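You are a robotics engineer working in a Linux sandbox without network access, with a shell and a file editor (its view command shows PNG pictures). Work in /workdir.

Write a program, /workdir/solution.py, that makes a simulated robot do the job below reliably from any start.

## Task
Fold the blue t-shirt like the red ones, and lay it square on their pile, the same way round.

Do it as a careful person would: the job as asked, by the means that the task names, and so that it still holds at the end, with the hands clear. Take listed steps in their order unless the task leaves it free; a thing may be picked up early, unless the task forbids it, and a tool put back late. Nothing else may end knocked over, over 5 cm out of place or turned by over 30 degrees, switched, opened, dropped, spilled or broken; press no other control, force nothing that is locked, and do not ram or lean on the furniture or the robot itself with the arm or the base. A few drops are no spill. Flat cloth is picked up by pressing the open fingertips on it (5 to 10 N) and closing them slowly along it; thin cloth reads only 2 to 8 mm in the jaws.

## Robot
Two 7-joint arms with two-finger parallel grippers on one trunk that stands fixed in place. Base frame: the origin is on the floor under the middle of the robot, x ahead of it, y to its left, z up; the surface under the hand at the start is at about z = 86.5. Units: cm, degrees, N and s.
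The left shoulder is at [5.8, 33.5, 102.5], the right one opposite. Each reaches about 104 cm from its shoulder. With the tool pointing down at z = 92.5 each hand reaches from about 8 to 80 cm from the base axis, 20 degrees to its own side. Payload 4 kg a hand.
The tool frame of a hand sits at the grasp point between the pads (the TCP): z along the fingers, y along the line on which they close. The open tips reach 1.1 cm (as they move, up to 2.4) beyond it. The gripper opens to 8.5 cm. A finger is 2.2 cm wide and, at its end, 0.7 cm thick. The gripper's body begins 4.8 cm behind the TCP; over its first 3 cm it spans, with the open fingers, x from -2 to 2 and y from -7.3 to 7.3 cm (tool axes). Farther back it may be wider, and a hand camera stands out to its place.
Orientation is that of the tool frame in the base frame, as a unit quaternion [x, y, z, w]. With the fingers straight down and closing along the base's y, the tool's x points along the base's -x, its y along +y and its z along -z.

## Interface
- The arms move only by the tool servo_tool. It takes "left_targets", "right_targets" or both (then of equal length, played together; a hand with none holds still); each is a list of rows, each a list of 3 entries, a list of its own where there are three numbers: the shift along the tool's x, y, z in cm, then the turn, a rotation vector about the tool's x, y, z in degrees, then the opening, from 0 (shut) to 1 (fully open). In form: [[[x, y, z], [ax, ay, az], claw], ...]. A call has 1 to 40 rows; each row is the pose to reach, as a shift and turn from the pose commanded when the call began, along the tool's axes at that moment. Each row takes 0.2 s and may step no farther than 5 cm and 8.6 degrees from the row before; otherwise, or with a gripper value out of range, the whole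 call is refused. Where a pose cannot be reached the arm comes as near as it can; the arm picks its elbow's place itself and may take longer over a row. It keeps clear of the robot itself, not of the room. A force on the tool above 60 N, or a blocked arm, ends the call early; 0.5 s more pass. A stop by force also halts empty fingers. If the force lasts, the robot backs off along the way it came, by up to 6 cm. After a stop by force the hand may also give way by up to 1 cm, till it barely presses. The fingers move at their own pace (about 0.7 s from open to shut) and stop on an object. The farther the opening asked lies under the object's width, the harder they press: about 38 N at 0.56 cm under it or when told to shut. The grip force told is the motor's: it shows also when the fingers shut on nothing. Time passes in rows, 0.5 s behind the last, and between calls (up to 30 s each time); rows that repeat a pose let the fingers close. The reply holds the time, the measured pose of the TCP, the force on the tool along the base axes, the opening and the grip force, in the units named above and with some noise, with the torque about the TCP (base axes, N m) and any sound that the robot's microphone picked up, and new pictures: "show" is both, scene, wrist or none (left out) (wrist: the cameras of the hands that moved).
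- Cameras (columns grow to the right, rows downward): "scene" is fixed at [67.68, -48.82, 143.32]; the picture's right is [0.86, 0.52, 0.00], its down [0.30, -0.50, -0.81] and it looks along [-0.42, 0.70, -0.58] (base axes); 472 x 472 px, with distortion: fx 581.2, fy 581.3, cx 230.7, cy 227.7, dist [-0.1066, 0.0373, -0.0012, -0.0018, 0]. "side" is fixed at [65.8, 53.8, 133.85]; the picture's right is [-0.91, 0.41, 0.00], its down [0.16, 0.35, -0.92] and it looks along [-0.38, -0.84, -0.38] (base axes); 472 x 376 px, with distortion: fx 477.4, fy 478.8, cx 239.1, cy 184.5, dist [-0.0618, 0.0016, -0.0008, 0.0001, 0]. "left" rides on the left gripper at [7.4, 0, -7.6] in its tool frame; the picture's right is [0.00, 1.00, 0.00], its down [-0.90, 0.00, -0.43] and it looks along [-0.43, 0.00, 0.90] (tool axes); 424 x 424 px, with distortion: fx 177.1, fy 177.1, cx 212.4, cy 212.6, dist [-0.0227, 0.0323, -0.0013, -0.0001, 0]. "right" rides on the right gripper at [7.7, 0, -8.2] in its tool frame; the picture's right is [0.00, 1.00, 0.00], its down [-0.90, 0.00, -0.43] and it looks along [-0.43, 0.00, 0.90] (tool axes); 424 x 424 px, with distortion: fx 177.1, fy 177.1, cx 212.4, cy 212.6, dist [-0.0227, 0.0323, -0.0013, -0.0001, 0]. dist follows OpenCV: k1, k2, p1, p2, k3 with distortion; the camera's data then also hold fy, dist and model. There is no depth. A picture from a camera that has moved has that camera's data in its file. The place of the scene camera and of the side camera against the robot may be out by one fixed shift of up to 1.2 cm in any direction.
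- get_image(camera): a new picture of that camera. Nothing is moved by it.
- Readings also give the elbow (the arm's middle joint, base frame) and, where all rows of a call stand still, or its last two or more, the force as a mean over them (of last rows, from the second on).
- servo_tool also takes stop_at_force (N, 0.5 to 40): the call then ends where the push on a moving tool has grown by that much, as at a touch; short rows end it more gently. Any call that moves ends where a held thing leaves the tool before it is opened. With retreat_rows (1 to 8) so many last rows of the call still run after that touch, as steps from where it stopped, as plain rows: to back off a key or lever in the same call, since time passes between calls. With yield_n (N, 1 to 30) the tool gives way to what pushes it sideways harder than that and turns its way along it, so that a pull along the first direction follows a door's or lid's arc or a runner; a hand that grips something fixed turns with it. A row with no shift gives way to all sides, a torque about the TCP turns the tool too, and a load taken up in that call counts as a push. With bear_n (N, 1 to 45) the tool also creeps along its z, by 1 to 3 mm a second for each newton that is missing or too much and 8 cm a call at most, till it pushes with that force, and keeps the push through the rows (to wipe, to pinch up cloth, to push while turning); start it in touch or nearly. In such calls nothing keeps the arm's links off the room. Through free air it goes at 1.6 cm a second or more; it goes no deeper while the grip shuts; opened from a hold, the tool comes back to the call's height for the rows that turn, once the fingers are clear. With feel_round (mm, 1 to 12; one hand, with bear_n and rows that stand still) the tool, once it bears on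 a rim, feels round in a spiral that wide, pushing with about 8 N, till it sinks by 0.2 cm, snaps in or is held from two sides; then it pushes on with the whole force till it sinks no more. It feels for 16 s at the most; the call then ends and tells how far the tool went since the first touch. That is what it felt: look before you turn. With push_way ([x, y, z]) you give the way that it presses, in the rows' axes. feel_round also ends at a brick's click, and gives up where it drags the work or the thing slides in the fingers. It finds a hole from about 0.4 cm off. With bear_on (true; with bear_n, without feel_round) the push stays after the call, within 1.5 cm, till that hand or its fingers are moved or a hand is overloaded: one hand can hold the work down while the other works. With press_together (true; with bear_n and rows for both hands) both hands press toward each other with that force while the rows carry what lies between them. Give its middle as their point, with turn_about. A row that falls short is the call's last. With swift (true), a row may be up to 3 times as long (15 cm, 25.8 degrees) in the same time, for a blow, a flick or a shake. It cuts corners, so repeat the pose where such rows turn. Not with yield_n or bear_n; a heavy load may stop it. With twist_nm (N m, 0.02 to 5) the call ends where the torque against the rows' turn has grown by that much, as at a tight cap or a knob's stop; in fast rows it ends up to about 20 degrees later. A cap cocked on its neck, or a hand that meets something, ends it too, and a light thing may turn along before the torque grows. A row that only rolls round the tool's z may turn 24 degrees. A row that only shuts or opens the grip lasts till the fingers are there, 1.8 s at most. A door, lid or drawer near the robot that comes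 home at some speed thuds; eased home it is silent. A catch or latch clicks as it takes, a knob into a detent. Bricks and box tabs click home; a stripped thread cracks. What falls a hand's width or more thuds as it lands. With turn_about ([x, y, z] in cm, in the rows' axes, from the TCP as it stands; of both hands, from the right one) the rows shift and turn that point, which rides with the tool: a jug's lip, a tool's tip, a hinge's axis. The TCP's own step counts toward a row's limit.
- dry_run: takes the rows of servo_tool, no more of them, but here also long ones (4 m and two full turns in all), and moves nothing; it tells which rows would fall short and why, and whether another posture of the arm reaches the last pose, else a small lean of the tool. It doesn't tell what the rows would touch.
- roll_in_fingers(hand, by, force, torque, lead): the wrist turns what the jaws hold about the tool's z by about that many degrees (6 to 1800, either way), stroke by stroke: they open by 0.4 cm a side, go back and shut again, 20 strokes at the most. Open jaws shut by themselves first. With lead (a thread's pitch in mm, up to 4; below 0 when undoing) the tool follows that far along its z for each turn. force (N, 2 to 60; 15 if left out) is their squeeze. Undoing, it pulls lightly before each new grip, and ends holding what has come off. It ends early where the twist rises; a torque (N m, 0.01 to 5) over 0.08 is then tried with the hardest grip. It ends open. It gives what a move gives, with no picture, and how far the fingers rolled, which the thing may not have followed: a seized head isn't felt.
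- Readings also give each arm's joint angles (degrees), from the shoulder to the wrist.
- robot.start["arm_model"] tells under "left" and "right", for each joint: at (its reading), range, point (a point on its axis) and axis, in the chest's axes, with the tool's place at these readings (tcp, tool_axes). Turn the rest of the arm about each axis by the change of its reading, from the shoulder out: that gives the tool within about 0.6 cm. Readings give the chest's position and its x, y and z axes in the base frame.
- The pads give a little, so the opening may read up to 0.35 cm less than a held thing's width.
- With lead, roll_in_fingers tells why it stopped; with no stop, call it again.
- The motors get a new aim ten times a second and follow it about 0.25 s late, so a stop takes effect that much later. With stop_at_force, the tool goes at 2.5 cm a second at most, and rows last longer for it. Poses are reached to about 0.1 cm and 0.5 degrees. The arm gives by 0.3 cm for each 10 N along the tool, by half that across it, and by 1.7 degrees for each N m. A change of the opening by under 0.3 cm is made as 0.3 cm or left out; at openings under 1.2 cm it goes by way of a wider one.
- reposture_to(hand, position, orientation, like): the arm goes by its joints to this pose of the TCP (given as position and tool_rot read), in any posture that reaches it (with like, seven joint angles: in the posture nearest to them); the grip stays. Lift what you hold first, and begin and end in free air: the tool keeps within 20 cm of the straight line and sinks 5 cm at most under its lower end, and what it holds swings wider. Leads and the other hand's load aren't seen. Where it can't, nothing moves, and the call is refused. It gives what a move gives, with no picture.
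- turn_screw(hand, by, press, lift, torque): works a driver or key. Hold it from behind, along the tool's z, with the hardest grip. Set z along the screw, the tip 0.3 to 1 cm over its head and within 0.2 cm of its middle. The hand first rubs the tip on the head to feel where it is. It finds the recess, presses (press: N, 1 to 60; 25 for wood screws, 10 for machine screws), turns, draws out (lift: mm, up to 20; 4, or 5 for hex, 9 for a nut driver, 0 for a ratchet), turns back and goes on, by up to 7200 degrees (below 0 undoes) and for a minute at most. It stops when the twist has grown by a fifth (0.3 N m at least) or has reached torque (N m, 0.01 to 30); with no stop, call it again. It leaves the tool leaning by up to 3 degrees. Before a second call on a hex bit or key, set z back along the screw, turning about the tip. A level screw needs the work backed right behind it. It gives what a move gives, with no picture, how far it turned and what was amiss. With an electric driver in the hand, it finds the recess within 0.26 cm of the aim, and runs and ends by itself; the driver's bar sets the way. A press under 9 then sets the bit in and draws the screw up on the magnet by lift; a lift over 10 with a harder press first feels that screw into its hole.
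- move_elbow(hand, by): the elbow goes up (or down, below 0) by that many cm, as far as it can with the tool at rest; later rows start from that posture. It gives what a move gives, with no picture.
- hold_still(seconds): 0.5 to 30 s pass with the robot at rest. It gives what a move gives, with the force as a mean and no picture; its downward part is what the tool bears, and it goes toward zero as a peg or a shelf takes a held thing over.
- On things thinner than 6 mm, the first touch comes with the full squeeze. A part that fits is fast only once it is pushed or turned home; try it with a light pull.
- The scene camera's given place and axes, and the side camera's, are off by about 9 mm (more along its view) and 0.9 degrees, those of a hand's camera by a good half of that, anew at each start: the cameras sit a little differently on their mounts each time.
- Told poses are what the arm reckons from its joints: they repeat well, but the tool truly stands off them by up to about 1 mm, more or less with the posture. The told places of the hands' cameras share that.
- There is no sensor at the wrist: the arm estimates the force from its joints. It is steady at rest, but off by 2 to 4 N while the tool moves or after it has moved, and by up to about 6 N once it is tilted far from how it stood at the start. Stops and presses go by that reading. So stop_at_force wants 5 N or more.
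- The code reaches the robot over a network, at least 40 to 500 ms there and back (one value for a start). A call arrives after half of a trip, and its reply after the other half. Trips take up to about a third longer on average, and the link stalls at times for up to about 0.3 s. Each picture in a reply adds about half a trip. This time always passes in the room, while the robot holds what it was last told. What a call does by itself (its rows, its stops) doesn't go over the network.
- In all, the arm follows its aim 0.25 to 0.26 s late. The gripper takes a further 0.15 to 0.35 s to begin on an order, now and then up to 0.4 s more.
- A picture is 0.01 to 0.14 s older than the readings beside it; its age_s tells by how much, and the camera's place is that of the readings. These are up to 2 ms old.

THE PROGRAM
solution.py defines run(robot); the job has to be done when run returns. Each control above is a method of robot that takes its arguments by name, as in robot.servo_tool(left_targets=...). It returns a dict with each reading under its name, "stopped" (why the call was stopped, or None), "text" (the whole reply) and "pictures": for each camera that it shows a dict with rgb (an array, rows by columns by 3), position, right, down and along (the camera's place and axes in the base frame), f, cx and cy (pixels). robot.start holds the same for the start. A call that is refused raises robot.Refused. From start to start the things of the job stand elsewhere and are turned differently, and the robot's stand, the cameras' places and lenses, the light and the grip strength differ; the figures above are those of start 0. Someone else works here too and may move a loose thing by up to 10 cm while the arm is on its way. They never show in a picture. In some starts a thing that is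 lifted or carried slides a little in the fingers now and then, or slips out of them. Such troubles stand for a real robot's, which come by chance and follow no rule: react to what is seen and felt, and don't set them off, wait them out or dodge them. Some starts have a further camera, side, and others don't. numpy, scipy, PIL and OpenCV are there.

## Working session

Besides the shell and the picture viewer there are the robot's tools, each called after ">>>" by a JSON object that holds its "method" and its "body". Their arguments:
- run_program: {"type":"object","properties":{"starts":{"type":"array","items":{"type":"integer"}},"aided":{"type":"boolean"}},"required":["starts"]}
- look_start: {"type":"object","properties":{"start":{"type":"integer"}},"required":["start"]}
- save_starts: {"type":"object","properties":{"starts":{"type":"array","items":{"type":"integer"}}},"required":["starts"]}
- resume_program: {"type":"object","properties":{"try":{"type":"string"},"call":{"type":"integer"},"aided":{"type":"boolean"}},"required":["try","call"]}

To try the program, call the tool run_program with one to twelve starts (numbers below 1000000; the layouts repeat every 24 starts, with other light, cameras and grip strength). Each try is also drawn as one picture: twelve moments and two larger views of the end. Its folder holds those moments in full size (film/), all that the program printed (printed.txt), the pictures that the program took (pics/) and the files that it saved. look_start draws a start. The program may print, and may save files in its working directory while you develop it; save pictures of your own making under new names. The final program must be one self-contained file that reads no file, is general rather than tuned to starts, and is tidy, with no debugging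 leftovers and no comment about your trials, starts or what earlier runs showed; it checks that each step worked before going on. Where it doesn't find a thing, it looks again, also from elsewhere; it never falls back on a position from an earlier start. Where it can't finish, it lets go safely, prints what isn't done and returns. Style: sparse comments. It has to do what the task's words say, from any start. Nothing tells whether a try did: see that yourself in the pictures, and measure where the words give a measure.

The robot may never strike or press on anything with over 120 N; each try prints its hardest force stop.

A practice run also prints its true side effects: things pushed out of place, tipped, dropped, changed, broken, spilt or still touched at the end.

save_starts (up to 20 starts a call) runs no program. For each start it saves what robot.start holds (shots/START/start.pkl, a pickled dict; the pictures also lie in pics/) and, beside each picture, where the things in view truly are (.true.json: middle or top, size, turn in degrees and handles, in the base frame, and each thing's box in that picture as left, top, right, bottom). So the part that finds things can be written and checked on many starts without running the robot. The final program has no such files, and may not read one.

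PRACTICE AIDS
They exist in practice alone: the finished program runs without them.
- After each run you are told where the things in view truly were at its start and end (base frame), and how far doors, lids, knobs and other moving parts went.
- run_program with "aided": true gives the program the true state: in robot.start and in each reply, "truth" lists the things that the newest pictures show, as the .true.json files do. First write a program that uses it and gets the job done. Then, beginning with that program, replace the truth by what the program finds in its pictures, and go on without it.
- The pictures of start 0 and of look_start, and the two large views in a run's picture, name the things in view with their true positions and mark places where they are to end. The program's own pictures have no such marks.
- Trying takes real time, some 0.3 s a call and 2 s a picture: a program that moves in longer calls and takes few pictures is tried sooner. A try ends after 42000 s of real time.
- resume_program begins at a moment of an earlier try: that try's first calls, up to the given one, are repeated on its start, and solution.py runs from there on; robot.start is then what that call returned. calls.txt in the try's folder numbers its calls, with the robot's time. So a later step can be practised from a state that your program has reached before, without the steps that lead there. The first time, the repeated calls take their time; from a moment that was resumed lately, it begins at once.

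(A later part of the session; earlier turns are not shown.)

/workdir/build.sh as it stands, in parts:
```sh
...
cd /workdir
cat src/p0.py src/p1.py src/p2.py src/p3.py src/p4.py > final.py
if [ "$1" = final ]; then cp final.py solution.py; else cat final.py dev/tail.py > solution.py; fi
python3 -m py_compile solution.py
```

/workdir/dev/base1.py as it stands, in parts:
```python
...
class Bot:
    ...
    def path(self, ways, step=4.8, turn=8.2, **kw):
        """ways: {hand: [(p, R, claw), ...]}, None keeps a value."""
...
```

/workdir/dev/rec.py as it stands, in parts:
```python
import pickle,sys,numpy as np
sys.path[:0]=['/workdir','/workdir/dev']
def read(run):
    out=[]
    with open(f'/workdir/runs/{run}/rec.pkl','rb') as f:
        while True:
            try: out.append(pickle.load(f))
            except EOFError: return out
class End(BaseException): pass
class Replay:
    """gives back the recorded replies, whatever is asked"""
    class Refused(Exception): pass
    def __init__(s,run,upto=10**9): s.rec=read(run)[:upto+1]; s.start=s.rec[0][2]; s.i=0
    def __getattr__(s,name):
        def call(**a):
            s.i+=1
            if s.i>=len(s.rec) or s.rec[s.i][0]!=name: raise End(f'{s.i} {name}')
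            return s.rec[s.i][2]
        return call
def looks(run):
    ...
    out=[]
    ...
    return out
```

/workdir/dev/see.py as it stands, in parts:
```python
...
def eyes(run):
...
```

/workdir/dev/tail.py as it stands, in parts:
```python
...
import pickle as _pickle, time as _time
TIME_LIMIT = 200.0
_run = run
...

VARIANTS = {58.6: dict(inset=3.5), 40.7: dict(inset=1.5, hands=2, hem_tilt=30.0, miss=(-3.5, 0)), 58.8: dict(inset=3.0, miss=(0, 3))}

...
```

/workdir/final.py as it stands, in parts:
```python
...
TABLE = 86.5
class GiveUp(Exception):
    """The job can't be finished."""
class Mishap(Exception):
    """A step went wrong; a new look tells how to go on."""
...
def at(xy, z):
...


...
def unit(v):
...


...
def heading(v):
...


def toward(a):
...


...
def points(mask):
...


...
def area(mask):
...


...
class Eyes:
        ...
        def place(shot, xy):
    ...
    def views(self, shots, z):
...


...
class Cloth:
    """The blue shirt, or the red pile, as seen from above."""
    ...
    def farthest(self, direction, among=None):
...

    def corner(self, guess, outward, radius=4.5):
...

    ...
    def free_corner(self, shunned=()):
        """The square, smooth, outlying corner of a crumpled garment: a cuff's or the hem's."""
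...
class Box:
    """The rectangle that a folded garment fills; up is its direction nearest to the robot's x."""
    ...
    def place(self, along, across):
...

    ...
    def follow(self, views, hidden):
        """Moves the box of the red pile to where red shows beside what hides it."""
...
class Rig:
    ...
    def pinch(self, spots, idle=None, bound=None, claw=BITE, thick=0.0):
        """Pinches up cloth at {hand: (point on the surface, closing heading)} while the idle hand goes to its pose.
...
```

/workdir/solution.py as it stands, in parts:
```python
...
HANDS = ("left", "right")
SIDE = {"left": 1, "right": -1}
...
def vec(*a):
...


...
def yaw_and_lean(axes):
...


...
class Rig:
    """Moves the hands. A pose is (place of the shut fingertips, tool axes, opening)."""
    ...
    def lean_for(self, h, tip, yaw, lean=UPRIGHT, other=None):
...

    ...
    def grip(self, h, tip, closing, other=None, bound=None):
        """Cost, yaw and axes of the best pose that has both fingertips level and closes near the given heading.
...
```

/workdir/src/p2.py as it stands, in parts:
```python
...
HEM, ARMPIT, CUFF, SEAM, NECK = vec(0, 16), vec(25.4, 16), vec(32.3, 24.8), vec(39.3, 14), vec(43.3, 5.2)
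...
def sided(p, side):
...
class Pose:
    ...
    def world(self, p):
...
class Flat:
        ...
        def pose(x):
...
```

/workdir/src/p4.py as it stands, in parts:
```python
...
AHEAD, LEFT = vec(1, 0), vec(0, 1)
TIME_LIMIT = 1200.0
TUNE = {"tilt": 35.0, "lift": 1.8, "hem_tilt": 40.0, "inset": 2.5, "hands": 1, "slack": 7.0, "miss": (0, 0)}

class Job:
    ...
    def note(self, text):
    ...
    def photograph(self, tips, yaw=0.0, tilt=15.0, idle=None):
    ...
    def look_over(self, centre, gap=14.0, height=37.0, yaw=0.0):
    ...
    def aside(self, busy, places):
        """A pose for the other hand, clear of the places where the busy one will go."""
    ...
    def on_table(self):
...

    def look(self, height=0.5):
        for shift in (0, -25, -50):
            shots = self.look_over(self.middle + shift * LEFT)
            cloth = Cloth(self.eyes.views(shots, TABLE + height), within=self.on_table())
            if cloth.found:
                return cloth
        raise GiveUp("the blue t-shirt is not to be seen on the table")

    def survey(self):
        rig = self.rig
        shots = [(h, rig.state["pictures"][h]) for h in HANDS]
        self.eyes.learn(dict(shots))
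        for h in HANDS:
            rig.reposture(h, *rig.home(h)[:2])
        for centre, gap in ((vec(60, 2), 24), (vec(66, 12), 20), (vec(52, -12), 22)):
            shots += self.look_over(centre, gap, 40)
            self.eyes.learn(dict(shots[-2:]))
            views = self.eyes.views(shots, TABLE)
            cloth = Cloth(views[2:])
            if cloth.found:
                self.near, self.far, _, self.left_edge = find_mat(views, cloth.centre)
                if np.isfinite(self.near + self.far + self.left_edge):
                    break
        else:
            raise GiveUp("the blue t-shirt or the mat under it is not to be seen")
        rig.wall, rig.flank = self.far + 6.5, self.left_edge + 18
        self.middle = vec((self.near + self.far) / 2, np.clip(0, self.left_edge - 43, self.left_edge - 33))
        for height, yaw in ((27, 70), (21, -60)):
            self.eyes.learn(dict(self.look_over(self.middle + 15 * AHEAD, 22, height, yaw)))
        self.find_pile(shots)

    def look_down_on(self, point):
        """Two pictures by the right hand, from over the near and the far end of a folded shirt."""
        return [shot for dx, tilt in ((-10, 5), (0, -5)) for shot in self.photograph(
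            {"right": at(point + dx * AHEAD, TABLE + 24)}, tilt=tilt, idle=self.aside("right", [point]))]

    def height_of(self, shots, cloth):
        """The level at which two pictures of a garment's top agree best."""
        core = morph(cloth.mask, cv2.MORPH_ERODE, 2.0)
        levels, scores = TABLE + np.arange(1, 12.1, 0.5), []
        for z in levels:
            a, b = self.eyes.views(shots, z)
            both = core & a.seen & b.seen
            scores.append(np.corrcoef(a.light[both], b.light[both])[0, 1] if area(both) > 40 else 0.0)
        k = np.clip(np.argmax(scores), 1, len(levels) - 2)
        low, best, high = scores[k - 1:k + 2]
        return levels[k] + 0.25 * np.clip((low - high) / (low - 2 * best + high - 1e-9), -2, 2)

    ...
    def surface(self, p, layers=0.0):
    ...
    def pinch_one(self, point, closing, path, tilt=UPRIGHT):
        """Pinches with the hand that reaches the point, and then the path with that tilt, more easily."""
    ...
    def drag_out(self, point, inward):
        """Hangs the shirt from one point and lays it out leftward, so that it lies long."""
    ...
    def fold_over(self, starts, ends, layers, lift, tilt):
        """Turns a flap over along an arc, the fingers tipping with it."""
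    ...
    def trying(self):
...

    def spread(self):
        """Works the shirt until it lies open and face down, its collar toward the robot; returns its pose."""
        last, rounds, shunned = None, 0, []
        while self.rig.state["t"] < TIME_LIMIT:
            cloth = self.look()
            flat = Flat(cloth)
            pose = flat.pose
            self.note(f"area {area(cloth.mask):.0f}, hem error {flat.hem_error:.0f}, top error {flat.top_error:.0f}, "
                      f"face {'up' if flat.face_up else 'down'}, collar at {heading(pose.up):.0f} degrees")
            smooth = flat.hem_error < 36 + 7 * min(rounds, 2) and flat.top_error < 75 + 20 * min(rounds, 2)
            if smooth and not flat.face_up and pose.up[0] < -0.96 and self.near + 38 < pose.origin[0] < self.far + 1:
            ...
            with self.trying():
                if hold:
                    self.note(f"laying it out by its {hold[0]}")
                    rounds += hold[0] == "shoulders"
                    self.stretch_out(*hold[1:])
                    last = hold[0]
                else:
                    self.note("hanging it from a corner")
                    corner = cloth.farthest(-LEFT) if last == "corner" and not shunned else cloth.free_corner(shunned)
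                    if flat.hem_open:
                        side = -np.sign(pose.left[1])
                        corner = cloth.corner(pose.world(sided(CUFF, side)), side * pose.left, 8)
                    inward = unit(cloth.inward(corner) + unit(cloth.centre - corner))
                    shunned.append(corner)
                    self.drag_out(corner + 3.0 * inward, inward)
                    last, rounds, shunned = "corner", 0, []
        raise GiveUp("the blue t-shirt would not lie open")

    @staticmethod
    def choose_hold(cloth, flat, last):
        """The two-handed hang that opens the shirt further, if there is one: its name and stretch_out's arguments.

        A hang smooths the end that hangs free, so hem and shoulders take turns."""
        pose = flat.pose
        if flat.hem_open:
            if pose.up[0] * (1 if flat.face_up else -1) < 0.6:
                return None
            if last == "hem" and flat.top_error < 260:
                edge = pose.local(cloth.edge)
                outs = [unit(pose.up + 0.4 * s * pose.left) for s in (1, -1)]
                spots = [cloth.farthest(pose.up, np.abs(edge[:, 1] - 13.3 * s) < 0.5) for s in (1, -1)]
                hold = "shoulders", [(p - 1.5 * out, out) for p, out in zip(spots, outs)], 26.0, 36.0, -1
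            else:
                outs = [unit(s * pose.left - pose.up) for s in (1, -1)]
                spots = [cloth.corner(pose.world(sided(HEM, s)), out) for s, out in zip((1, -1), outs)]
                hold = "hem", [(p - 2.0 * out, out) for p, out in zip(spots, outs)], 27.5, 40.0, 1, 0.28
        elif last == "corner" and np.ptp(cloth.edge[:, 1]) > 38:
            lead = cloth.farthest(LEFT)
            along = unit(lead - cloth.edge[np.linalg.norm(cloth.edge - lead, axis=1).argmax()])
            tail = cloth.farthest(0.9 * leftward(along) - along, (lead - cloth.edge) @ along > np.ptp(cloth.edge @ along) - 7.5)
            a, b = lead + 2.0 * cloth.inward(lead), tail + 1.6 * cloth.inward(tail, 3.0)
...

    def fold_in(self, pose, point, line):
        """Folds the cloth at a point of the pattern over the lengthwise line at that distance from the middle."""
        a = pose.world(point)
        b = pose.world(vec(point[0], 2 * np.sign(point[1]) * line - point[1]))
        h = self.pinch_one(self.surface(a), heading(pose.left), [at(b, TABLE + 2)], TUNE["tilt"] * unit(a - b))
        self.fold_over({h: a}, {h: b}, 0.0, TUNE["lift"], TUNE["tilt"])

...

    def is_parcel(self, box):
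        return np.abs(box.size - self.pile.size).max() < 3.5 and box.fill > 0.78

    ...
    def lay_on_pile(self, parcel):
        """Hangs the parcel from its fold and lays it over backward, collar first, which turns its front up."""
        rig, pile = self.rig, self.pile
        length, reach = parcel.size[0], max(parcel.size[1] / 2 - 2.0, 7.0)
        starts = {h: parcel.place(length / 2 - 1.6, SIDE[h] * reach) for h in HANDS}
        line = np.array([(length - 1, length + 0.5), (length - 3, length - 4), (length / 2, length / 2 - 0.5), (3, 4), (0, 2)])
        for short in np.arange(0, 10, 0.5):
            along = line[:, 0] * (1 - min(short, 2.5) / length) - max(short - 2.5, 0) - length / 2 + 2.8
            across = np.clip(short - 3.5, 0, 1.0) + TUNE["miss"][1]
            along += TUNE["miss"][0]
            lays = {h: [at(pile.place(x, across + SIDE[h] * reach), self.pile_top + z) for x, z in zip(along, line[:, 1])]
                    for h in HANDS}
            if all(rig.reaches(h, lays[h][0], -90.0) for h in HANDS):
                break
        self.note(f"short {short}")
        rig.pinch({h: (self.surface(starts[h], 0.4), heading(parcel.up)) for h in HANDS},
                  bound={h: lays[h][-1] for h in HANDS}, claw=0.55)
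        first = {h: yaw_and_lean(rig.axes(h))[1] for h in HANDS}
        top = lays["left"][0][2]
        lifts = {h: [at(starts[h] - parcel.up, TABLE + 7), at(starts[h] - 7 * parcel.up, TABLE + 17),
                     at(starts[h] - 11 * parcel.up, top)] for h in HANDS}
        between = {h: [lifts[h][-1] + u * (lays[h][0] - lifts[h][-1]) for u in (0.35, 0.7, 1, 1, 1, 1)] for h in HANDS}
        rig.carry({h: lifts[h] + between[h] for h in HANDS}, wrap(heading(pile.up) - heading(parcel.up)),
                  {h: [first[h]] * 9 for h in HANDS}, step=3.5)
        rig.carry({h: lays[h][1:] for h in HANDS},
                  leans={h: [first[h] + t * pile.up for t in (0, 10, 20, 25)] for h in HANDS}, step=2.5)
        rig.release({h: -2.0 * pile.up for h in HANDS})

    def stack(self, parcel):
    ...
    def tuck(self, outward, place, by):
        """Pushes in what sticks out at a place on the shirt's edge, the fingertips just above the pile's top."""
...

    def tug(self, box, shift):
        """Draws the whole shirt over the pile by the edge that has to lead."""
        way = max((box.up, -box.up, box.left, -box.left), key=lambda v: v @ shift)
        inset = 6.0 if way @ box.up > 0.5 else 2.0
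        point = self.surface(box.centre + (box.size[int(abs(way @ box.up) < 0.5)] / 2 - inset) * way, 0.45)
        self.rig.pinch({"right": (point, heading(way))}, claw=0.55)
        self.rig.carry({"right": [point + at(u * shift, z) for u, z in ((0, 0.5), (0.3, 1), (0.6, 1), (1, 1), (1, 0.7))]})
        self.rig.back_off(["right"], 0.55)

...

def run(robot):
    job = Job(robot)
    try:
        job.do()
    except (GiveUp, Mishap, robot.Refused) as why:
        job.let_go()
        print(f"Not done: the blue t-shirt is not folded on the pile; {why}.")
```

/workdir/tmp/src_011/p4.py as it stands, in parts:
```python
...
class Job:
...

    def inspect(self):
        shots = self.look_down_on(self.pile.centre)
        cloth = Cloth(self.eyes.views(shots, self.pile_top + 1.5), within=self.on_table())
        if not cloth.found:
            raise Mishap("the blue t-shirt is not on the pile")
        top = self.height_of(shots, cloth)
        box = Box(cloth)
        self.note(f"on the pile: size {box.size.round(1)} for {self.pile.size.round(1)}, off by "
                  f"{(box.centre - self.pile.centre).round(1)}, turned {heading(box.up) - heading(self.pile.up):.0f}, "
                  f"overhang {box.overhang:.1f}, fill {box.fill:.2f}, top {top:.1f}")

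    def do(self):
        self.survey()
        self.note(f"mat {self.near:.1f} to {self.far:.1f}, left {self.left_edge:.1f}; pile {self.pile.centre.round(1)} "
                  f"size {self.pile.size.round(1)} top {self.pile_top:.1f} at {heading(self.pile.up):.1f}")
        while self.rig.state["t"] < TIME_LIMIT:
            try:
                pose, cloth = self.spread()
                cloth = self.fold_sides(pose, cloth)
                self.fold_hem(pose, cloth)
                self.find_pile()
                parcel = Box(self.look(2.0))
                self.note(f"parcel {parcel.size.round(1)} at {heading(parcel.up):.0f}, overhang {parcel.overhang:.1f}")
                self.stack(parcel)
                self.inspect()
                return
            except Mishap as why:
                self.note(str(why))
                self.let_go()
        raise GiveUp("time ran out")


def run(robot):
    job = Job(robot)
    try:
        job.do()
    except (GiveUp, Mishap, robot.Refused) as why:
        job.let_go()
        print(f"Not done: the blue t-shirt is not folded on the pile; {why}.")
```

View /workdir/tmp/a.png

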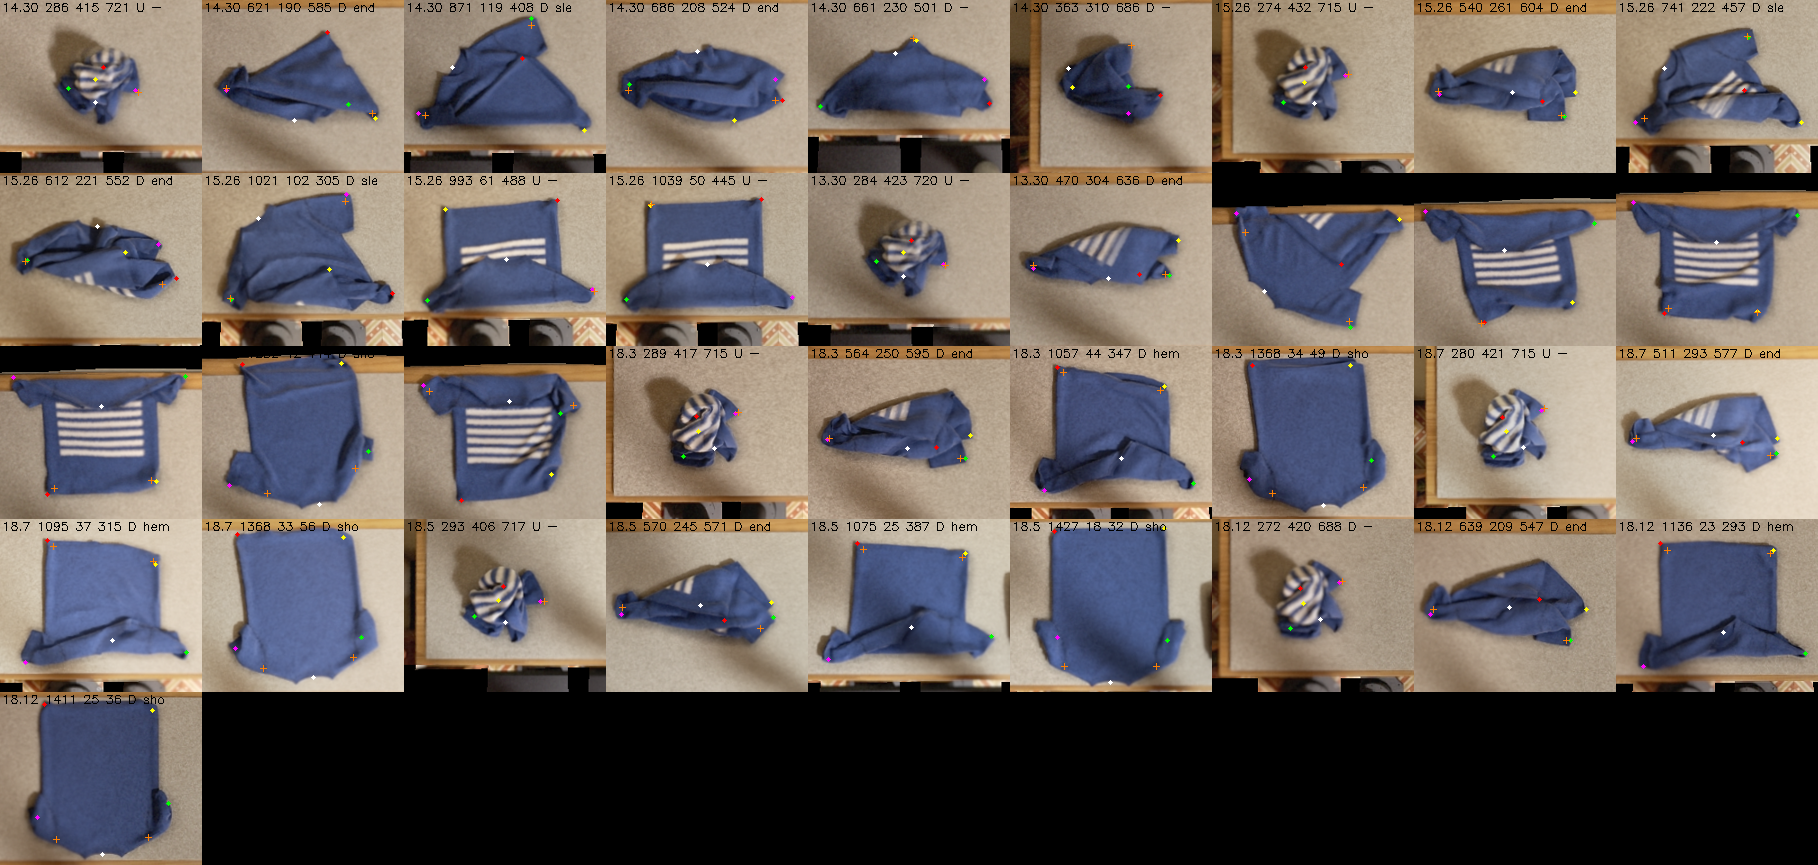

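```bash
cd /workdir; C=4 S=1.8 H=26 python3 dev/see.py tmp/s18.png 015_start30:100:204 ; sed -n 28,52p runs/015_start30/log.txt | cut -c1-260
```

```text
27 reposture_to t 104.4 real 1170  | l [31.35, 3.77, 125.76] F[0.9, 0.4, -0.4] o8.51 q[97, 7, 46, 64, 7, 102, -49] | r [31.55, -24.08, 125.87] F[-1.3, 0.0, 1.0] o8.51 q[17, -13, -6, 80, 4, 99, -22] 
28 servo_tool t 108.6 real 1180  | l [38.97, 34.94, 118.96] F[0.8, 0.1, -0.7] o8.51 q[101, -9, 93, 79, 9, 100, -6] | r [65.73, 3.3, 91.58] F[-2.6, 0.0, -2.3] o3.85 q[30, 63, -6, 26, 7, 89, -27] 
29 servo_tool t 111.6 real 1223  | l [38.96, 34.94, 118.97] F[0.5, 0.3, -0.9] o8.51 q[101, -9, 93, 79, 9, 100, -6] | r [65.85, 3.45, 89.28] F[0.4, -1.7, 1.9] o0.35 q[30, 63, -6, 31, 7, 84, -27] 
30 servo_tool t 114.6 real 1278  | l [38.96, 34.95, 118.96] F[0.7, 0.6, -1.4] o8.51 q[101, -9, 93, 79, 9, 100, -6] | r [66.33, -9.74, 90.7] F[-0.9, -1.7, 0.3] o0.33 q[-16, 54, -35, 74, -22, 50, 16] 
31 servo_tool t 116.9 real 1317  | l [38.97, 34.94, 118.96] F[1.2, 0.3, -1.8] o8.51 q[101, -9, 93, 79, 9, 100, -6] | r [66.04, -11.93, 101.86] F[0.3, -1.0, 0.4] o2.93 q[-17, 46, -35, 67, -22, 63, 9] 
32 reposture_to t 122.4 real 1332  | l [38.97, 34.92, 118.98] F[1.0, -0.5, 0.0] o8.51 q[-1, 3, 3, 77, 0, 100, 3] | r [66.09, -11.82, 101.83] F[-0.5, -2.5, -0.7] o2.93 q[-17, 46, -35, 67, -22, 63, 9] 
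33 servo_tool t 124.8 real 1340  | l [38.97, 21.32, 118.98] F[0.8, 0.7, 0.7] o8.51 q[13, 6, -7, 74, 0, 100, -20] | r [66.63, -24.68, 91.52] F[-1.9, 0.9, 0.8] o3.85 q[1, 44, -13, 66, 11, 66, -11] 
34 servo_tool t 127.8 real 1382  | l [38.95, 21.34, 118.98] F[1.0, 0.6, 0.6] o8.51 q[13, 6, -7, 74, 0, 100, -20] | r [66.77, -24.61, 89.21] F[-4.8, 0.7, 3.4] o0.33 q[2, 46, -13, 67, 11, 63, -12] 
35 servo_tool t 130.8 real 1439  | l [38.96, 21.34, 118.98] F[0.8, 0.6, 0.8] o8.51 q[13, 6, -7, 74, 0, 100, -20] | r [66.09, -12.98, 90.86] F[-3.8, 0.2, 1.4] o0.33 q[38, 69, 7, 31, 34, 100, -30] 
36 servo_tool t 134.0 real 1480  | l [38.96, 21.34, 118.98] F[1.1, 0.3, 0.6] o8.51 q[13, 6, -7, 74, 0, 100, -20] | r [65.41, -11.03, 101.93] F[-4.2, 1.2, 0.6] o2.99 q[42, 59, 9, 33, 36, 102, -29] 
37 servo_tool t 137.7 real 1491  | l [31.3, 3.91, 125.85] F[2.1, 1.6, 0.4] o8.51 q[39, 7, -25, 62, 17, 104, -58] | r [31.49, -24.1, 125.98] F[-2.7, 0.4, 0.5] o8.51 q[32, -13, 4, 80, 8, 100, -26] 
38 reposture_to t 142.7 real 1506  | l [31.26, 3.92, 125.87] F[2.7, 1.3, 0.4] o8.51 q[95, 6, 43, 64, 8, 102, -50] | r [31.48, -24.11, 125.97] F[-2.5, -0.7, 0.6] o8.51 q[32, -13, 4, 80, 8, 100, -26] 
39 servo_tool t 146.7 real 1541  | l [38.96, 34.84, 118.82] F[0.0, -0.5, -0.1] o8.51 q[102, -9, 94, 79, 9, 100, -6] | r [39.64, 4.74, 91.35] F[-0.9, -1.2, -1.3] o3.87 q[45, 34, -6, 86, 4, 61, -48] 
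40 servo_tool t 150.2 real 1628  | l [38.95, 34.84, 118.82] F[0.0, -0.5, -0.1] o8.51 q[102, -9, 94, 79, 9, 100, -6] | r [39.94, 4.83, 89.27] F[-1.1, 0.3, 5.6] o0.4 q[44, 35, -6, 87, 4, 58, -48] 
41 servo_tool t 153.4 real 1717  | l [38.94, 34.85, 118.82] F[0.2, -0.3, 0.2] o8.51 q[102, -9, 94, 79, 9, 100, -6] | r [40.69, -12.64, 90.73] F[1.2, -1.4, 0.6] o0.35 q[-31, 35, -39, 120, -40, 39, 34] 
42 servo_tool t 155.7 real 1765  | l [38.95, 34.87, 118.81] F[1.2, -0.2, 0.0] o8.51 q[102, -9, 94, 79, 9, 100, -6] | r [40.84, -14.86, 101.84] F[-0.4, -2.6, -1.9] o2.97 q[-36, 20, -39, 111, -38, 61, 23] 
43 reposture_to t 161.4 real 1787  | l [38.97, 34.83, 118.77] F[0.6, -0.3, 0.8] o8.51 q[-8, 3, -5, 77, 0, 100, 3] | r [40.83, -14.81, 101.81] F[1.0, 0.6, -0.5] o2.97 q[-36, 20, -39, 111, -38, 61, 24] 
44 servo_tool t 163.8 real 1799  | l [38.99, 21.76, 118.9] F[0.4, 0.2, 0.9] o8.51 q[6, 6, -15, 74, 2, 100, -21] | r [40.37, -29.43, 91.53] F[-2.2, 0.8, 0.4] o3.87 q[-16, 17, -27, 115, 10, 50, -15] 
45 servo_tool t 166.8 real 1870  | l [38.98, 21.78, 118.91] F[0.2, 0.3, 0.5] o8.51 q[6, 6, -15, 74, 2, 100, -21] | r [40.29, -29.32, 89.19] F[-3.6, 1.3, 9.1] o0.53 q[-17, 20, -28, 118, 13, 45, -18] 
46 servo_tool t 169.5 real 1927  | l [38.98, 21.76, 118.9] F[0.5, -0.6, 0.5] o8.51 q[6, 6, -15, 74, 2, 100, -21] | r [39.32, -12.55, 90.76] F[-4.4, -0.6, -2.2] o0.44 q[41, 46, -20, 86, 37, 93, -71] 
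47 servo_tool t 172.0 real 1971  | l [38.99, 21.77, 118.9] F[0.7, -0.2, 0.6] o8.51 q[6, 6, -15, 74, 2, 100, -21] | r [39.21, -10.46, 98.36] F[-3.6, -0.6, -1.0] o2.97 q[42, 42, -22, 78, 36, 104, -66] SHORT ; short by 3.5 cm and 0.0 degrees) right joints allow a
48 servo_tool t 173.7 real 1981  | l [38.89, 21.46, 119.04] F[1.0, -0.2, 0.3] o8.51 q[6, 6, -15, 74, 2, 100, -21] | r [38.07, -12.43, 102.3] F[-2.1, 1.9, -0.2] o8.51 q[39, 32, -23, 83, 33, 101, -64] SHORT t the tool's z of: [200.0, -150.0] right joints allow a
49 servo_tool t 176.3 real 1988  | l [38.88, 21.47, 119.04] F[1.0, 0.1, 0.5] o3.85 q[6, 6, -15, 74, 2, 100, -22] | r [38.07, -12.42, 102.29] F[-2.2, 1.9, -0.1] o3.81 q[39, 32, -23, 83, 33, 101, -64] 
50 servo_tool t 177.9 real 1992  | l [38.88, 21.47, 119.04] F[1.0, 0.1, 0.5] o3.85 q[6, 6, -15, 74, 2, 100, -22] | r [38.07, -12.42, 102.28] F[-2.1, 1.8, -0.1] o3.81 q[39, 32, -23, 83, 33, 101, -64] 
```

View /workdir/tmp/s18.png

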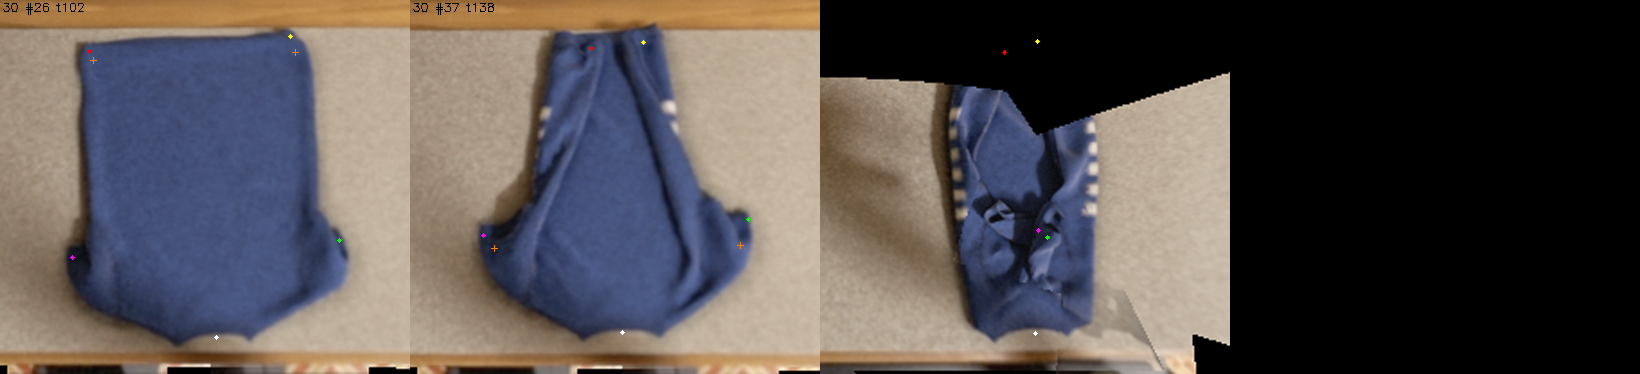

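```bash
cd /workdir; cat > tmp/e13.py <<'E'
import sys;sys.path[:0]=['/workdir','/workdir/dev']
from solution import *
import rec
class R: start=rec.read('018_start5')[0][2]
rig=Rig(R)
for near in (25,30,35,40):
  rig.wall=near+45.8+6.5
  for my in (-10,0,10,30):
    out=[]
    for h in HANDS:
        p=vec(near+40.5,my+SIDE[h]*6.3,86.6);o=vec(near+40.5,my-SIDE[h]*6.3,86.6)
        c,yaw,ax=rig.grip(h,p,0.0,o)
        e=vec(near+11,my+SIDE[h]*6.3,89.6);eo=e*[1,0,1]+[0,my-SIDE[h]*6.3,0]
        l=yaw_and_lean(ax)[1]
        out.append(f"{h[0]} c{c:5.1f} yaw{yaw:5.0f} lean{l.round(0)} end{rig.lean_for(h,e,yaw,l+[35,0],eo).round(0)}")
    print(near,my,' | '.join(out))
E
python3 tmp/e13.py; cat dev/fk2.py | head -80
```

```text
25 -10 l c  1.2 yaw  -87 lean[  1. -22.] end[ 15. -22.] | r c  1.3 yaw  -84 lean[0. 0.] end[10.  0.]
25 0 l c  1.3 yaw  -84 lean[  2. -22.] end[  5. -22.] | r c  1.3 yaw   84 lean[ 2. 22.] end[ 5. 22.]
25 10 l c  1.3 yaw   84 lean[0. 0.] end[10.  0.] | r c  1.2 yaw   87 lean[ 1. 22.] end[15. 22.]
25 30 l c  0.9 yaw   88 lean[0. 0.] end[  5. -12.] | r c  1.9 yaw   79 lean[ 6. 29.] end[32. 32.]
30 -10 l c  1.2 yaw  -85 lean[  2. -22.] end[ 22. -25.] | r c  1.3 yaw  -85 lean[0. 0.] end[18.  0.]
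30 0 l c  1.3 yaw  -88 lean[  1. -22.] end[ 12. -22.] | r c  1.3 yaw   88 lean[ 1. 22.] end[12. 22.]
30 10 l c  1.3 yaw   85 lean[0. 0.] end[18.  0.] | r c  1.2 yaw   85 lean[ 2. 22.] end[22. 25.]
30 30 l c  0.9 yaw   87 lean[0. 0.] end[ 12. -10.] | r c  2.9 yaw   76 lean[ 9. 36.] end[44. 36.]
35 -10 l c  1.9 yaw  -78 lean[  6. -27.] end[ 32. -25.] | r c  1.5 yaw   89 lean[ 0. 22.] end[15. 22.]
35 0 l c  1.6 yaw  -86 lean[  2. -25.] end[ 20. -25.] | r c  1.6 yaw   86 lean[ 2. 25.] end[20. 25.]
35 10 l c  1.5 yaw  -89 lean[  0. -22.] end[ 15. -22.] | r c  1.9 yaw   78 lean[ 6. 27.] end[32. 25.]
35 30 l c  1.5 yaw   97 lean[  2. -12.] end[ 20. -12.] | r c  4.4 yaw   69 lean[16. 42.] end[51. 42.]
40 -10 l c  3.4 yaw  -71 lean[ 12. -36.] end[ 35. -32.] | r c  2.6 yaw   73 lean[ 9. 29.] end[22. 28.]
40 0 l c  2.7 yaw  -70 lean[ 10. -28.] end[ 28. -28.] | r c  2.7 yaw   70 lean[10. 28.] end[28. 28.]
40 10 l c  2.6 yaw  -73 lean[  9. -29.] end[ 22. -28.] | r c  3.4 yaw   71 lean[12. 36.] end[35. 32.]
40 30 l c  3.6 yaw  -63 lean[ 13. -24.] end[ 32. -30.] | r c  6.4 yaw   62 lean[24. 47.] end[55. 48.]
"""kinematic walk through every motion of the job with made-up cloth places"""
import sys,os; sys.path[:0]=['/workdir','/workdir/dev']
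import numpy as np, kin, solution as S
from solution import *
import io,contextlib,re
LAY={0:(35,23,60.5),9:(35,23,50.6),2:(40,28,54.9),22:(40,68,54.5),10:(30,78,47),11:(35,73,50),23:(40,38,54),6:(25,23,40.2),1:(25,73,39.5),15:(25,43,39.4)}
for n in sys.argv[1:]:
    f=kin.Fake(int(n) if os.path.exists(f'/workdir/shots/{n}') else 0)
    T=f.start['truth']; blue=[t for t in T if 'blue' in t['name']][0]
    J=Job(f); R=J.rig
    lay=LAY[int(n)]
    J.near,J.left_edge,px=lay; J.far=J.near+45.8; R.wall=J.far+6.5; R.flank=J.left_edge+18
    J.middle=vec(J.near+22.9,np.clip(0,J.left_edge-43,J.left_edge-33)); mx,my=J.middle
    def box(c,size):
        b=Box.__new__(Box); b.centre=c; b.size=size; b.length=22.5; b.up=vec(1,0); b.left=vec(0,1); return b
    J.pile=box(vec(px,J.left_edge-82),vec(22.7,18.1)); J.pile_top=90.1
    pose=Pose(vec(J.near+43,my),vec(-1,0))
    class C: points=np.array([pose.world(vec(a,b)) for a in np.arange(0,43.3,.5) for b in np.arange(-8.6,8.7,.5)])
    look=('look',lambda:J.look_over(J.middle));pile=('pile',lambda:J.look_down_on(J.pile.centre));y0=max(my-28,J.left_edge-61)
    pc=J.pile.centre
    steps=[('home',lambda:[R.reposture(h,*R.home(h)[:2]) for h in HANDS]),('wide',lambda:J.look_over(vec(60,2),24,40)),
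     ('cal',lambda:[J.look_over(J.middle+15*AHEAD,22,a,b) for a,b in((27,70),(21,-60))]),pile,look,
     ('drag',lambda:J.drag_out(vec(*blue['own_corners'][3][:2]),vec(0,1))),look,
     ('ends',lambda:J.stretch_out([(vec(mx,y0+51),LEFT),(vec(mx+3,y0+9),LEFT)],45,31,-1)),look,
     ('SS',lambda:J.stretch_out([(vec(J.near+40,my+22),LEFT),(vec(J.near+14,my-11),toward(30))],41.5,32,-1)),look,
     ('HH',lambda:J.stretch_out([(vec(J.near+36,my+14.5),toward(45)),(vec(J.near+36,my-14.5),toward(135))],27.5,40,1)),look,
     ('SH',lambda:J.stretch_out([(vec(J.near+5,my+12.7),toward(158)),(vec(J.near+5,my-12.7),toward(-158))],26,36,-1)),look,
     ('hems',lambda:[J.fold_in(pose,vec(1.8,15.2*s),6.5) for s in(-1,1)]),look,
     ('sleeves',lambda:[J.fold_in(pose,vec(33,19*s),9.3) for s in(-1,1)]),look,
     ('hem',lambda:J.fold_hem(pose,C)),look,pile,
     ('stack',lambda:J.lay_on_pile(box(vec(J.near+12.5,my),vec(22.7,18.4)))),pile,
     ('tuck',lambda:[J.tuck(o,pc+e*o+4*AHEAD,2) for o,e in((LEFT,11),(-LEFT,11))]),pile,
     ('tug',lambda:[J.tug(box(pc-3*o,vec(22,18)),3*o) for o in(AHEAD,-AHEAD,LEFT,-LEFT)]),pile]
    fo=J.fold_over
    def spy(*a):
        bo=R.back_off
        R.back_off=lambda hs:(sys.stderr.write(' '.join(f"<{h[0]}{yaw_and_lean(R.axes(h))[1].round().astype(int).tolist()}>" for h in hs)),sys.stderr.flush(),bo(hs))
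        fo(*a);R.back_off=bo
    J.fold_over=spy
    print('==',n,lay)
    if os.environ.get('FROM'): steps=steps[:1]+[look]+steps[[a for a,_ in steps].index(os.environ['FROM']):]
    for name,fn in steps:
        o=io.StringIO();f.ey=0;f.qm=0
        with contextlib.redirect_stdout(o):
            try: fn()
            except Mishap as e: print('MISHAP',e)
        t=o.getvalue(); errs=[float(x) for x in re.findall(r'err ([\d.]+)',t)] or [0]; gap=[int(x) for x in re.findall(r'gap (\d+)',t)] or [99]
        if os.environ.get('V')==name: print(t)
        m=J.left_edge+18.4-f.ey;q=np.array(f.qm*np.ones(7))
        bad=(f" err{max(errs):.1f}" if max(errs)>0.3 else "")+(f" gap{min(gap)}" if min(gap)<15 else "")+(f" shelf{m:.0f}" if m<5 else "")+''.join(f" q{i+1}={q[i]:.0f}" for i,l in ((0,100),(2,60),(5,114),(6,160)) if q[i]>l)+(' '+t[t.index('MISHAP'):].strip() if 'MISHAP' in t else '')+''.join(' '+x for x in re.findall(r'short [\d.]+',t))+' R'*t.count('reposture')+' E'*t.count('move_elbow')
        print(f"{name}{'['+bad.strip()+']' if bad else ''}",end=' ',flush=True)
    print(' t',f.s['t'])
```

```bash
cd /workdir; cp -r src tmp/src_018; python3 - <<'E'
import re
p='src/p4.py';s=open(p).read()
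def rep(a,b):
    global s
    assert s.count(a)==1,(s.count(a),a)
    s=s.replace(a,b)
def between(a,b,new):
    global s
    i=s.index(a);j=s.index(b,i);s=s[:i]+new+s[j:]
rep('''TIME_LIMIT = 1200.0
TUNE = {"tilt": 35.0, "lift": 1.8, "hem_tilt": 40.0, "inset": 2.5, "hands": 1, "slack": 7.0, "miss": (0, 0)}''',
'''TIME_LIMIT = 1500.0
TUNE = {"hem_tilt": 30.0, "closing": 90, "slack": 7.0}''')
between('    def look(self, height=0.5):','    def survey(self):','''    def look(self, height=0.5):
        for shift in (0, -25, -50):
            centre = self.middle + shift * LEFT
            cloth = Cloth(self.eyes.views(self.look_over(centre), TABLE + height), within=self.on_table())
            if cloth.found and abs(cloth.centre[1] - centre[1]) > 22:
                shots = self.look_over(vec(centre[0], min(cloth.centre[1], self.left_edge - 15)))
                cloth = Cloth(self.eyes.views(shots, self.surface(cloth.centre, height)[2]), within=self.on_table())
            if cloth.found:
                return cloth
        raise GiveUp("the blue t-shirt is not to be seen on the table")

''')
between('    def look_down_on(self, point):','    def height_of(self','''    def look_down_on(self, point):
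        """Two pictures by the right hand, from over the near and the far end of a folded shirt."""
        return [shot for dx, tilt in ((-10, 5), (0, -5)) for shot in self.photograph(
            {"right": at(point + dx * AHEAD, TABLE + 24)}, tilt=tilt, idle=self.aside("right", [point]))]

''')
rep('''    def spread(self):
        """Works the shirt until it lies open and face down, its collar toward the robot; returns its pose."""
        last, rounds, shunned = None, 0, []''','''    def spread(self, last):
        """Works the shirt until it lies open and face down, its collar toward the robot; returns its pose."""
        rounds, shunned = 0, []''')
between('''                    corner = cloth.farthest(-LEFT) if last''','''        raise GiveUp("the blue t-shirt would not lie open")''','''                    corner = self.choose_corner(cloth, flat, last, shunned)
                    inward = unit(cloth.inward(corner) + unit(cloth.centre - corner))
                    shunned.append(corner)
                    self.drag_out(corner + 3.0 * inward, inward)
                    last, rounds, shunned = "fold" if last == "folding" else "corner", 0, []
''')
rep('''    @staticmethod
    def choose_hold(''','''    @staticmethod
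    def choose_corner(cloth, flat, last, shunned):
        """The place to hang the shirt from with one hand; best is the cuff that belongs on the left."""
        if not shunned:
            if flat.hem_open:
                side = -np.sign(flat.pose.left[1])
                return cloth.corner(flat.pose.world(sided(CUFF, side)), side * flat.pose.left, 8)
            if last == "folding":
                return cloth.farthest(-AHEAD - LEFT)
            if last in ("fold", "corner"):
                return cloth.farthest(-LEFT)
        return cloth.free_corner(shunned)

    @staticmethod
    def choose_hold(''')
between('    def fold_in(self, pose, point, line):','    def is_parcel(self, box):','''    def fold_in(self, pose, start, end):
        """Folds the cloth sideways from one point of the pattern to another."""
        a, b = pose.world(start), pose.world(end)
        h = self.pinch_one(self.surface(a), heading(pose.left), [at(b, TABLE + 2)], 35 * unit(a - b))
        self.fold_over({h: a}, {h: b}, 0.0, 1.8, 35)

    def fold_sides(self, pose, cloth, hem_out, wide):
        """Folds in the corners of the hem if they lie out, else the sleeves or what else lies too wide."""
        local, half = pose.local(cloth.edge), self.pile.size[1] / 2
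        for side in (-1, 1):
            mine = side * local[:, 1] > 0
            if hem_out.any():
                if (hem_out & mine).any():
                    x, y = pose.local(cloth.farthest(side * pose.left - pose.up, hem_out & mine)) + vec(1.8, -0.8 * side)
                    self.fold_in(pose, vec(x, y), vec(x, 2 * side * (half - 1.3) - y))
            elif (wide & mine).any():
                tip = cloth.farthest(side * pose.left + 0.15 * pose.up, wide & mine)
                x, y = pose.local(tip + 1.4 * cloth.inward(tip))
                end = vec(x + 1.2, min(2 * half + 0.4 - abs(y), 2.0)) if abs(y) > half + 3 else vec(x, 2 * half - 2 - abs(y))
                self.fold_in(pose, vec(x, y), sided(end, side))

    def fold_hem(self, pose, cloth):
        local = pose.local(cloth.points)
        hem, top = np.quantile(local[np.abs(local[:, 1]) < 7, 0], 0.01) - 0.4, local[:, 0].max()
        edges = np.quantile(local[local[:, 0] < hem + 6, 1], [0.02, 0.98])
        reach = max((edges[1] - edges[0]) / 2 - 1.6, 7.3 if TUNE["closing"] else 5.0)
        grip, fold = hem + 1.5, top - self.pile.size[0]
        starts = {h: pose.world(vec(grip, edges.mean() - SIDE[h] * reach)) for h in HANDS}
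        ends = {h: pose.world(vec(2 * fold - grip - TUNE["slack"], -SIDE[h] * reach)) for h in HANDS}
        self.rig.pinch({h: (self.surface(starts[h], 0.15), heading(pose.up) + TUNE["closing"]) for h in HANDS})
        self.fold_over(starts, ends, 0.15, 3.0, TUNE["hem_tilt"])

''')
rep('''            across = np.clip(short - 3.5, 0, 1.0) + TUNE["miss"][1]
            along += TUNE["miss"][0]
''','''            across = np.clip(short - 3.5, 0, 1.0)
''')
between('    def tug(self, box, shift):','def run(robot):','''    def inspect(self):
        """Looks down both sides of the pile; returns the shirt's box and what is wrong, apart from a bulge."""
        pile = self.pile
        shots = self.look_down_on(pile.place(0, 9)) + self.look_down_on(pile.place(0, -9))
        cloth = Cloth(self.eyes.views(shots, self.pile_top + 2.0), within=self.on_table())
        if not cloth.found:
            raise Mishap("it is not on the pile")
        box = Box(cloth)
        pile.follow(self.eyes.views(shots, self.pile_top), cloth.mask)
        off = np.array([pile.up, pile.left]) @ (box.centre - pile.centre)
        turn, thick = heading(box.up) - heading(pile.up), self.height_of(shots[1:3], cloth) - self.pile_top
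        self.note(f"on the pile: size {box.size.round(1)} for {pile.size.round(1)}, off by {off.round(1)}, turned {turn:.0f}, "
                  f"overhang {box.overhang:.1f}, fill {box.fill:.2f}, {thick:.1f} thick")
        faults = {
            "its size differs from the pile's": np.abs(box.size - pile.size).max() > 2.3,
            "it is not square on the pile": (np.abs(off) + np.abs(box.size - pile.size) / 2).max() > 2.2 or abs(turn) > 8,
            "it is not smooth and square": box.fill < 0.86 or thick > 4.5,
            "its front is not on top": area(cloth.print) < 60 or (points(cloth.print).mean(0) - box.centre) @ pile.up > 0}
        return box, [text for text, found in faults.items() if found]

    def square_up(self):
        for tucks_left in (2, 1, 0):
            box, faults = self.inspect()
            if faults:
                raise Mishap(faults[0])
            if box.overhang <= (1.1 if tucks_left else 1.4):
                return
            if tucks_left:
                with self.trying():
                    self.tuck(*box.bulge, box.overhang + 0.5)
        raise Mishap("a part of it sticks out")

    def do(self):
        self.survey()
        self.note(f"mat {self.near:.1f} to {self.far:.1f}, left {self.left_edge:.1f}; pile {self.pile.centre.round(1)} "
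                  f"size {self.pile.size.round(1)} top {self.pile_top:.1f} at {heading(self.pile.up):.1f}")
        last = None
        while True:
            try:
                parcel = self.fold(*self.spread(last))
                self.note(f"parcel {parcel.size.round(1)} at {heading(parcel.up):.0f}, overhang {parcel.overhang:.1f}")
                self.stack(parcel)
                return self.square_up()
            except Mishap as why:
                if self.rig.state["t"] > TIME_LIMIT - 300:
                    raise
                self.note(f"{why}; starting over")
                last = "folding"


''')
open(p,'w').write(s)
p='dev/tail.py';s=open(p).read()
rep('TIME_LIMIT = 200.0','TIME_LIMIT = 440.0')
between('VARIANTS =','def run(robot)','''_B = dict(closing=0, slack=3.0, hem_tilt=35.0)
VARIANTS = {59.3: _B, 48.5: _B}


def _do(self):
    self.survey()
    self.note(f"mat {self.near:.1f} to {self.far:.1f}, left {self.left_edge:.1f}; pile {self.pile.centre.round(1)} "
              f"size {self.pile.size.round(1)} top {self.pile_top:.1f} at {heading(self.pile.up):.1f}")
    with self.trying():
        parcel = self.fold(*self.spread(None))
        self.note(f"parcel {parcel.size.round(1)} at {heading(parcel.up):.0f}, overhang {parcel.overhang:.1f}")
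        self.stack(parcel)
        self.square_up()
    self.note("forced restart")
    self.spread("folding")
    self.note("open again")


Job.do = _do


''')
open(p,'w').write(s)
p='dev/fk2.py';s=open(p).read()
rep("J.fold_in(pose,vec(1.8,15.2*s),6.5)","J.fold_in(pose,vec(1.8,15.2*s),vec(1.8,0.7*s))")
rep("J.fold_in(pose,vec(33,19*s),9.3)","J.fold_in(pose,vec(31,17*s),vec(32.2,1.8*s))")
rep("""('tug',lambda:[J.tug(box(pc-3*o,vec(22,18)),3*o) for o in(AHEAD,-AHEAD,LEFT,-LEFT)]),pile]""","""('insp',lambda:[J.look_down_on(J.pile.place(0,s)) for s in(9,-9)]),look,('lookp',lambda:J.look_over(vec(mx,pc[1]))),
     ('undo',lambda:J.drag_out(pc+vec(-9,-7),toward(45))),look]""")
rep("for b in np.arange(-8.6,8.7,.5)","for b in np.arange(-7.6,7.7,.5)")
rep("for n in sys.argv[1:]:","if os.environ.get('B'): TUNE.update(S._B)\nfor n in sys.argv[1:]:")
open(p,'w').write(s)
E
./build.sh; FROM=hems python3 dev/fk2.py 0 2 6 22 10 1 2>&1; B=1 FROM=hem python3 dev/fk2.py 0 2 6 22 10 1 2>&1
```

```text
== 0 (35, 23, 60.5)
home[R R] look <r[20, 38]><r[20, -25]>hems look <r[3, 35]><l[15, -35]>sleeves look <l[50, -1]> <r[23, 0]>hem[q1=106 R R] look pile stack[short 4.5 R R] pile[q3=61] tuck[err2.2 q3=102 R] pile[q3=107 q6=115] insp[q3=99 q6=115] look[q3=121] lookp[q1=105 q3=123] undo[R] look  t 192.0
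== 2 (40, 28, 54.9)
home[R R] look <r[35, 38]><l[43, -45]>hems[E] look[E] <r[3, 35]><l[10, -36]>sleeves[R R R] look[E] <l[55, -1]> <r[38, 0]>hem[q1=117 q3=76 R] look[q1=117 q3=76] pile[q3=60] stack[short 0.0 R R] pile tuck[R] pile insp look lookp undo look  t 201.0
== 6 (25, 23, 40.2)
home[R R] look <r[5, 35]><l[32, -40]>hems look[E] <r[-2, 33]><l[3, -35]>sleeves[R R] look <l[28, 0]> <r[10, 0]>hem[R R] look pile[q1=105 q3=111] stack[gap12 short 0.0 R R] pile[gap13] tuck[R] pile insp look lookp undo[R] look  t 206.8
== 22 (40, 68, 54.5)
home[R R] look <l[18, 30]><l[17, -36]>hems look <l[3, 35]><l[3, -35]>sleeves look <l[25, 0]> <r[70, 8]>hem[q1=108] look[q1=103] pile stack[short 0.0 R] pile tuck[R] pile insp look lookp undo look  t 161.6
== 10 (30, 78, 47)
home[R R] look <l[2, 35]><l[2, -35]>hems[R] look <l[3, 35]><l[3, -35]>sleeves look <l[15, -10]> <r[40, 13]>hem[R] look pile stack[short 0.0 R] pile tuck[R] pile insp look lookp undo[R] look  t 172.2
== 1 (25, 73, 39.5)
home[R R] look <l[2, 35]><l[2, -35]>hems[R] look <l[3, 35]><l[0, -35]>sleeves look <l[5, -13]> <r[30, 17]>hem[R R] look pile stack[short 0.0 R R] pile tuck[R] pile insp look lookp undo[R] look  t 180.4
== 0 (35, 23, 60.5)
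home[R R] look <l[22, -28]> <r[8, 25]>hem look pile stack[short 4.5 E E E] pile tuck[err2.2 q3=102 R] pile[q3=107 q6=115] insp[q3=98 q6=115] look[q3=121] lookp[q1=105 q3=123] undo[R] look  t 132.2
== 2 (40, 28, 54.9)
home[R R] look <l[25, -28]> <r[17, 27]>hem look pile stack[short 0.0 R] pile tuck[R] pile insp look lookp undo look  t 119.6
== 6 (25, 23, 40.2)
home[R R] look <l[10, -25]> <r[3, 3]>hem look pile[q1=104 q3=107] stack[gap12 short 0.0 R R] pile[gap13] tuck[R] pile insp look lookp undo[R] look  t 132.7
== 22 (40, 68, 54.5)
home[R R] look <l[25, -42]> <r[59, 41]>hem look[q1=110] pile stack[err7.0 q3=117 q7=173 MISHAP a move was refused: row 0 2.7193068983656183 18.605533082948277 short 0.0 R] pile[err1.5 q3=115 q6=115 q7=173] tuck[R] pile insp look lookp undo look  t 97.4
== 10 (30, 78, 47)
home[R R] look <l[8, -7]> <r[35, 45]>hem[R] look[q1=121 q3=74] pile[q3=74] stack[short 0.0 R] pile tuck[R] pile insp look lookp undo[R] look  t 121.0
== 1 (25, 73, 39.5)
home[R R] look <l[-2, -15]> <r[22, 32]>hem[R] look pile stack[short 0.0] pile tuck[R] pile insp look lookp undo[R] look  t 117.6
```

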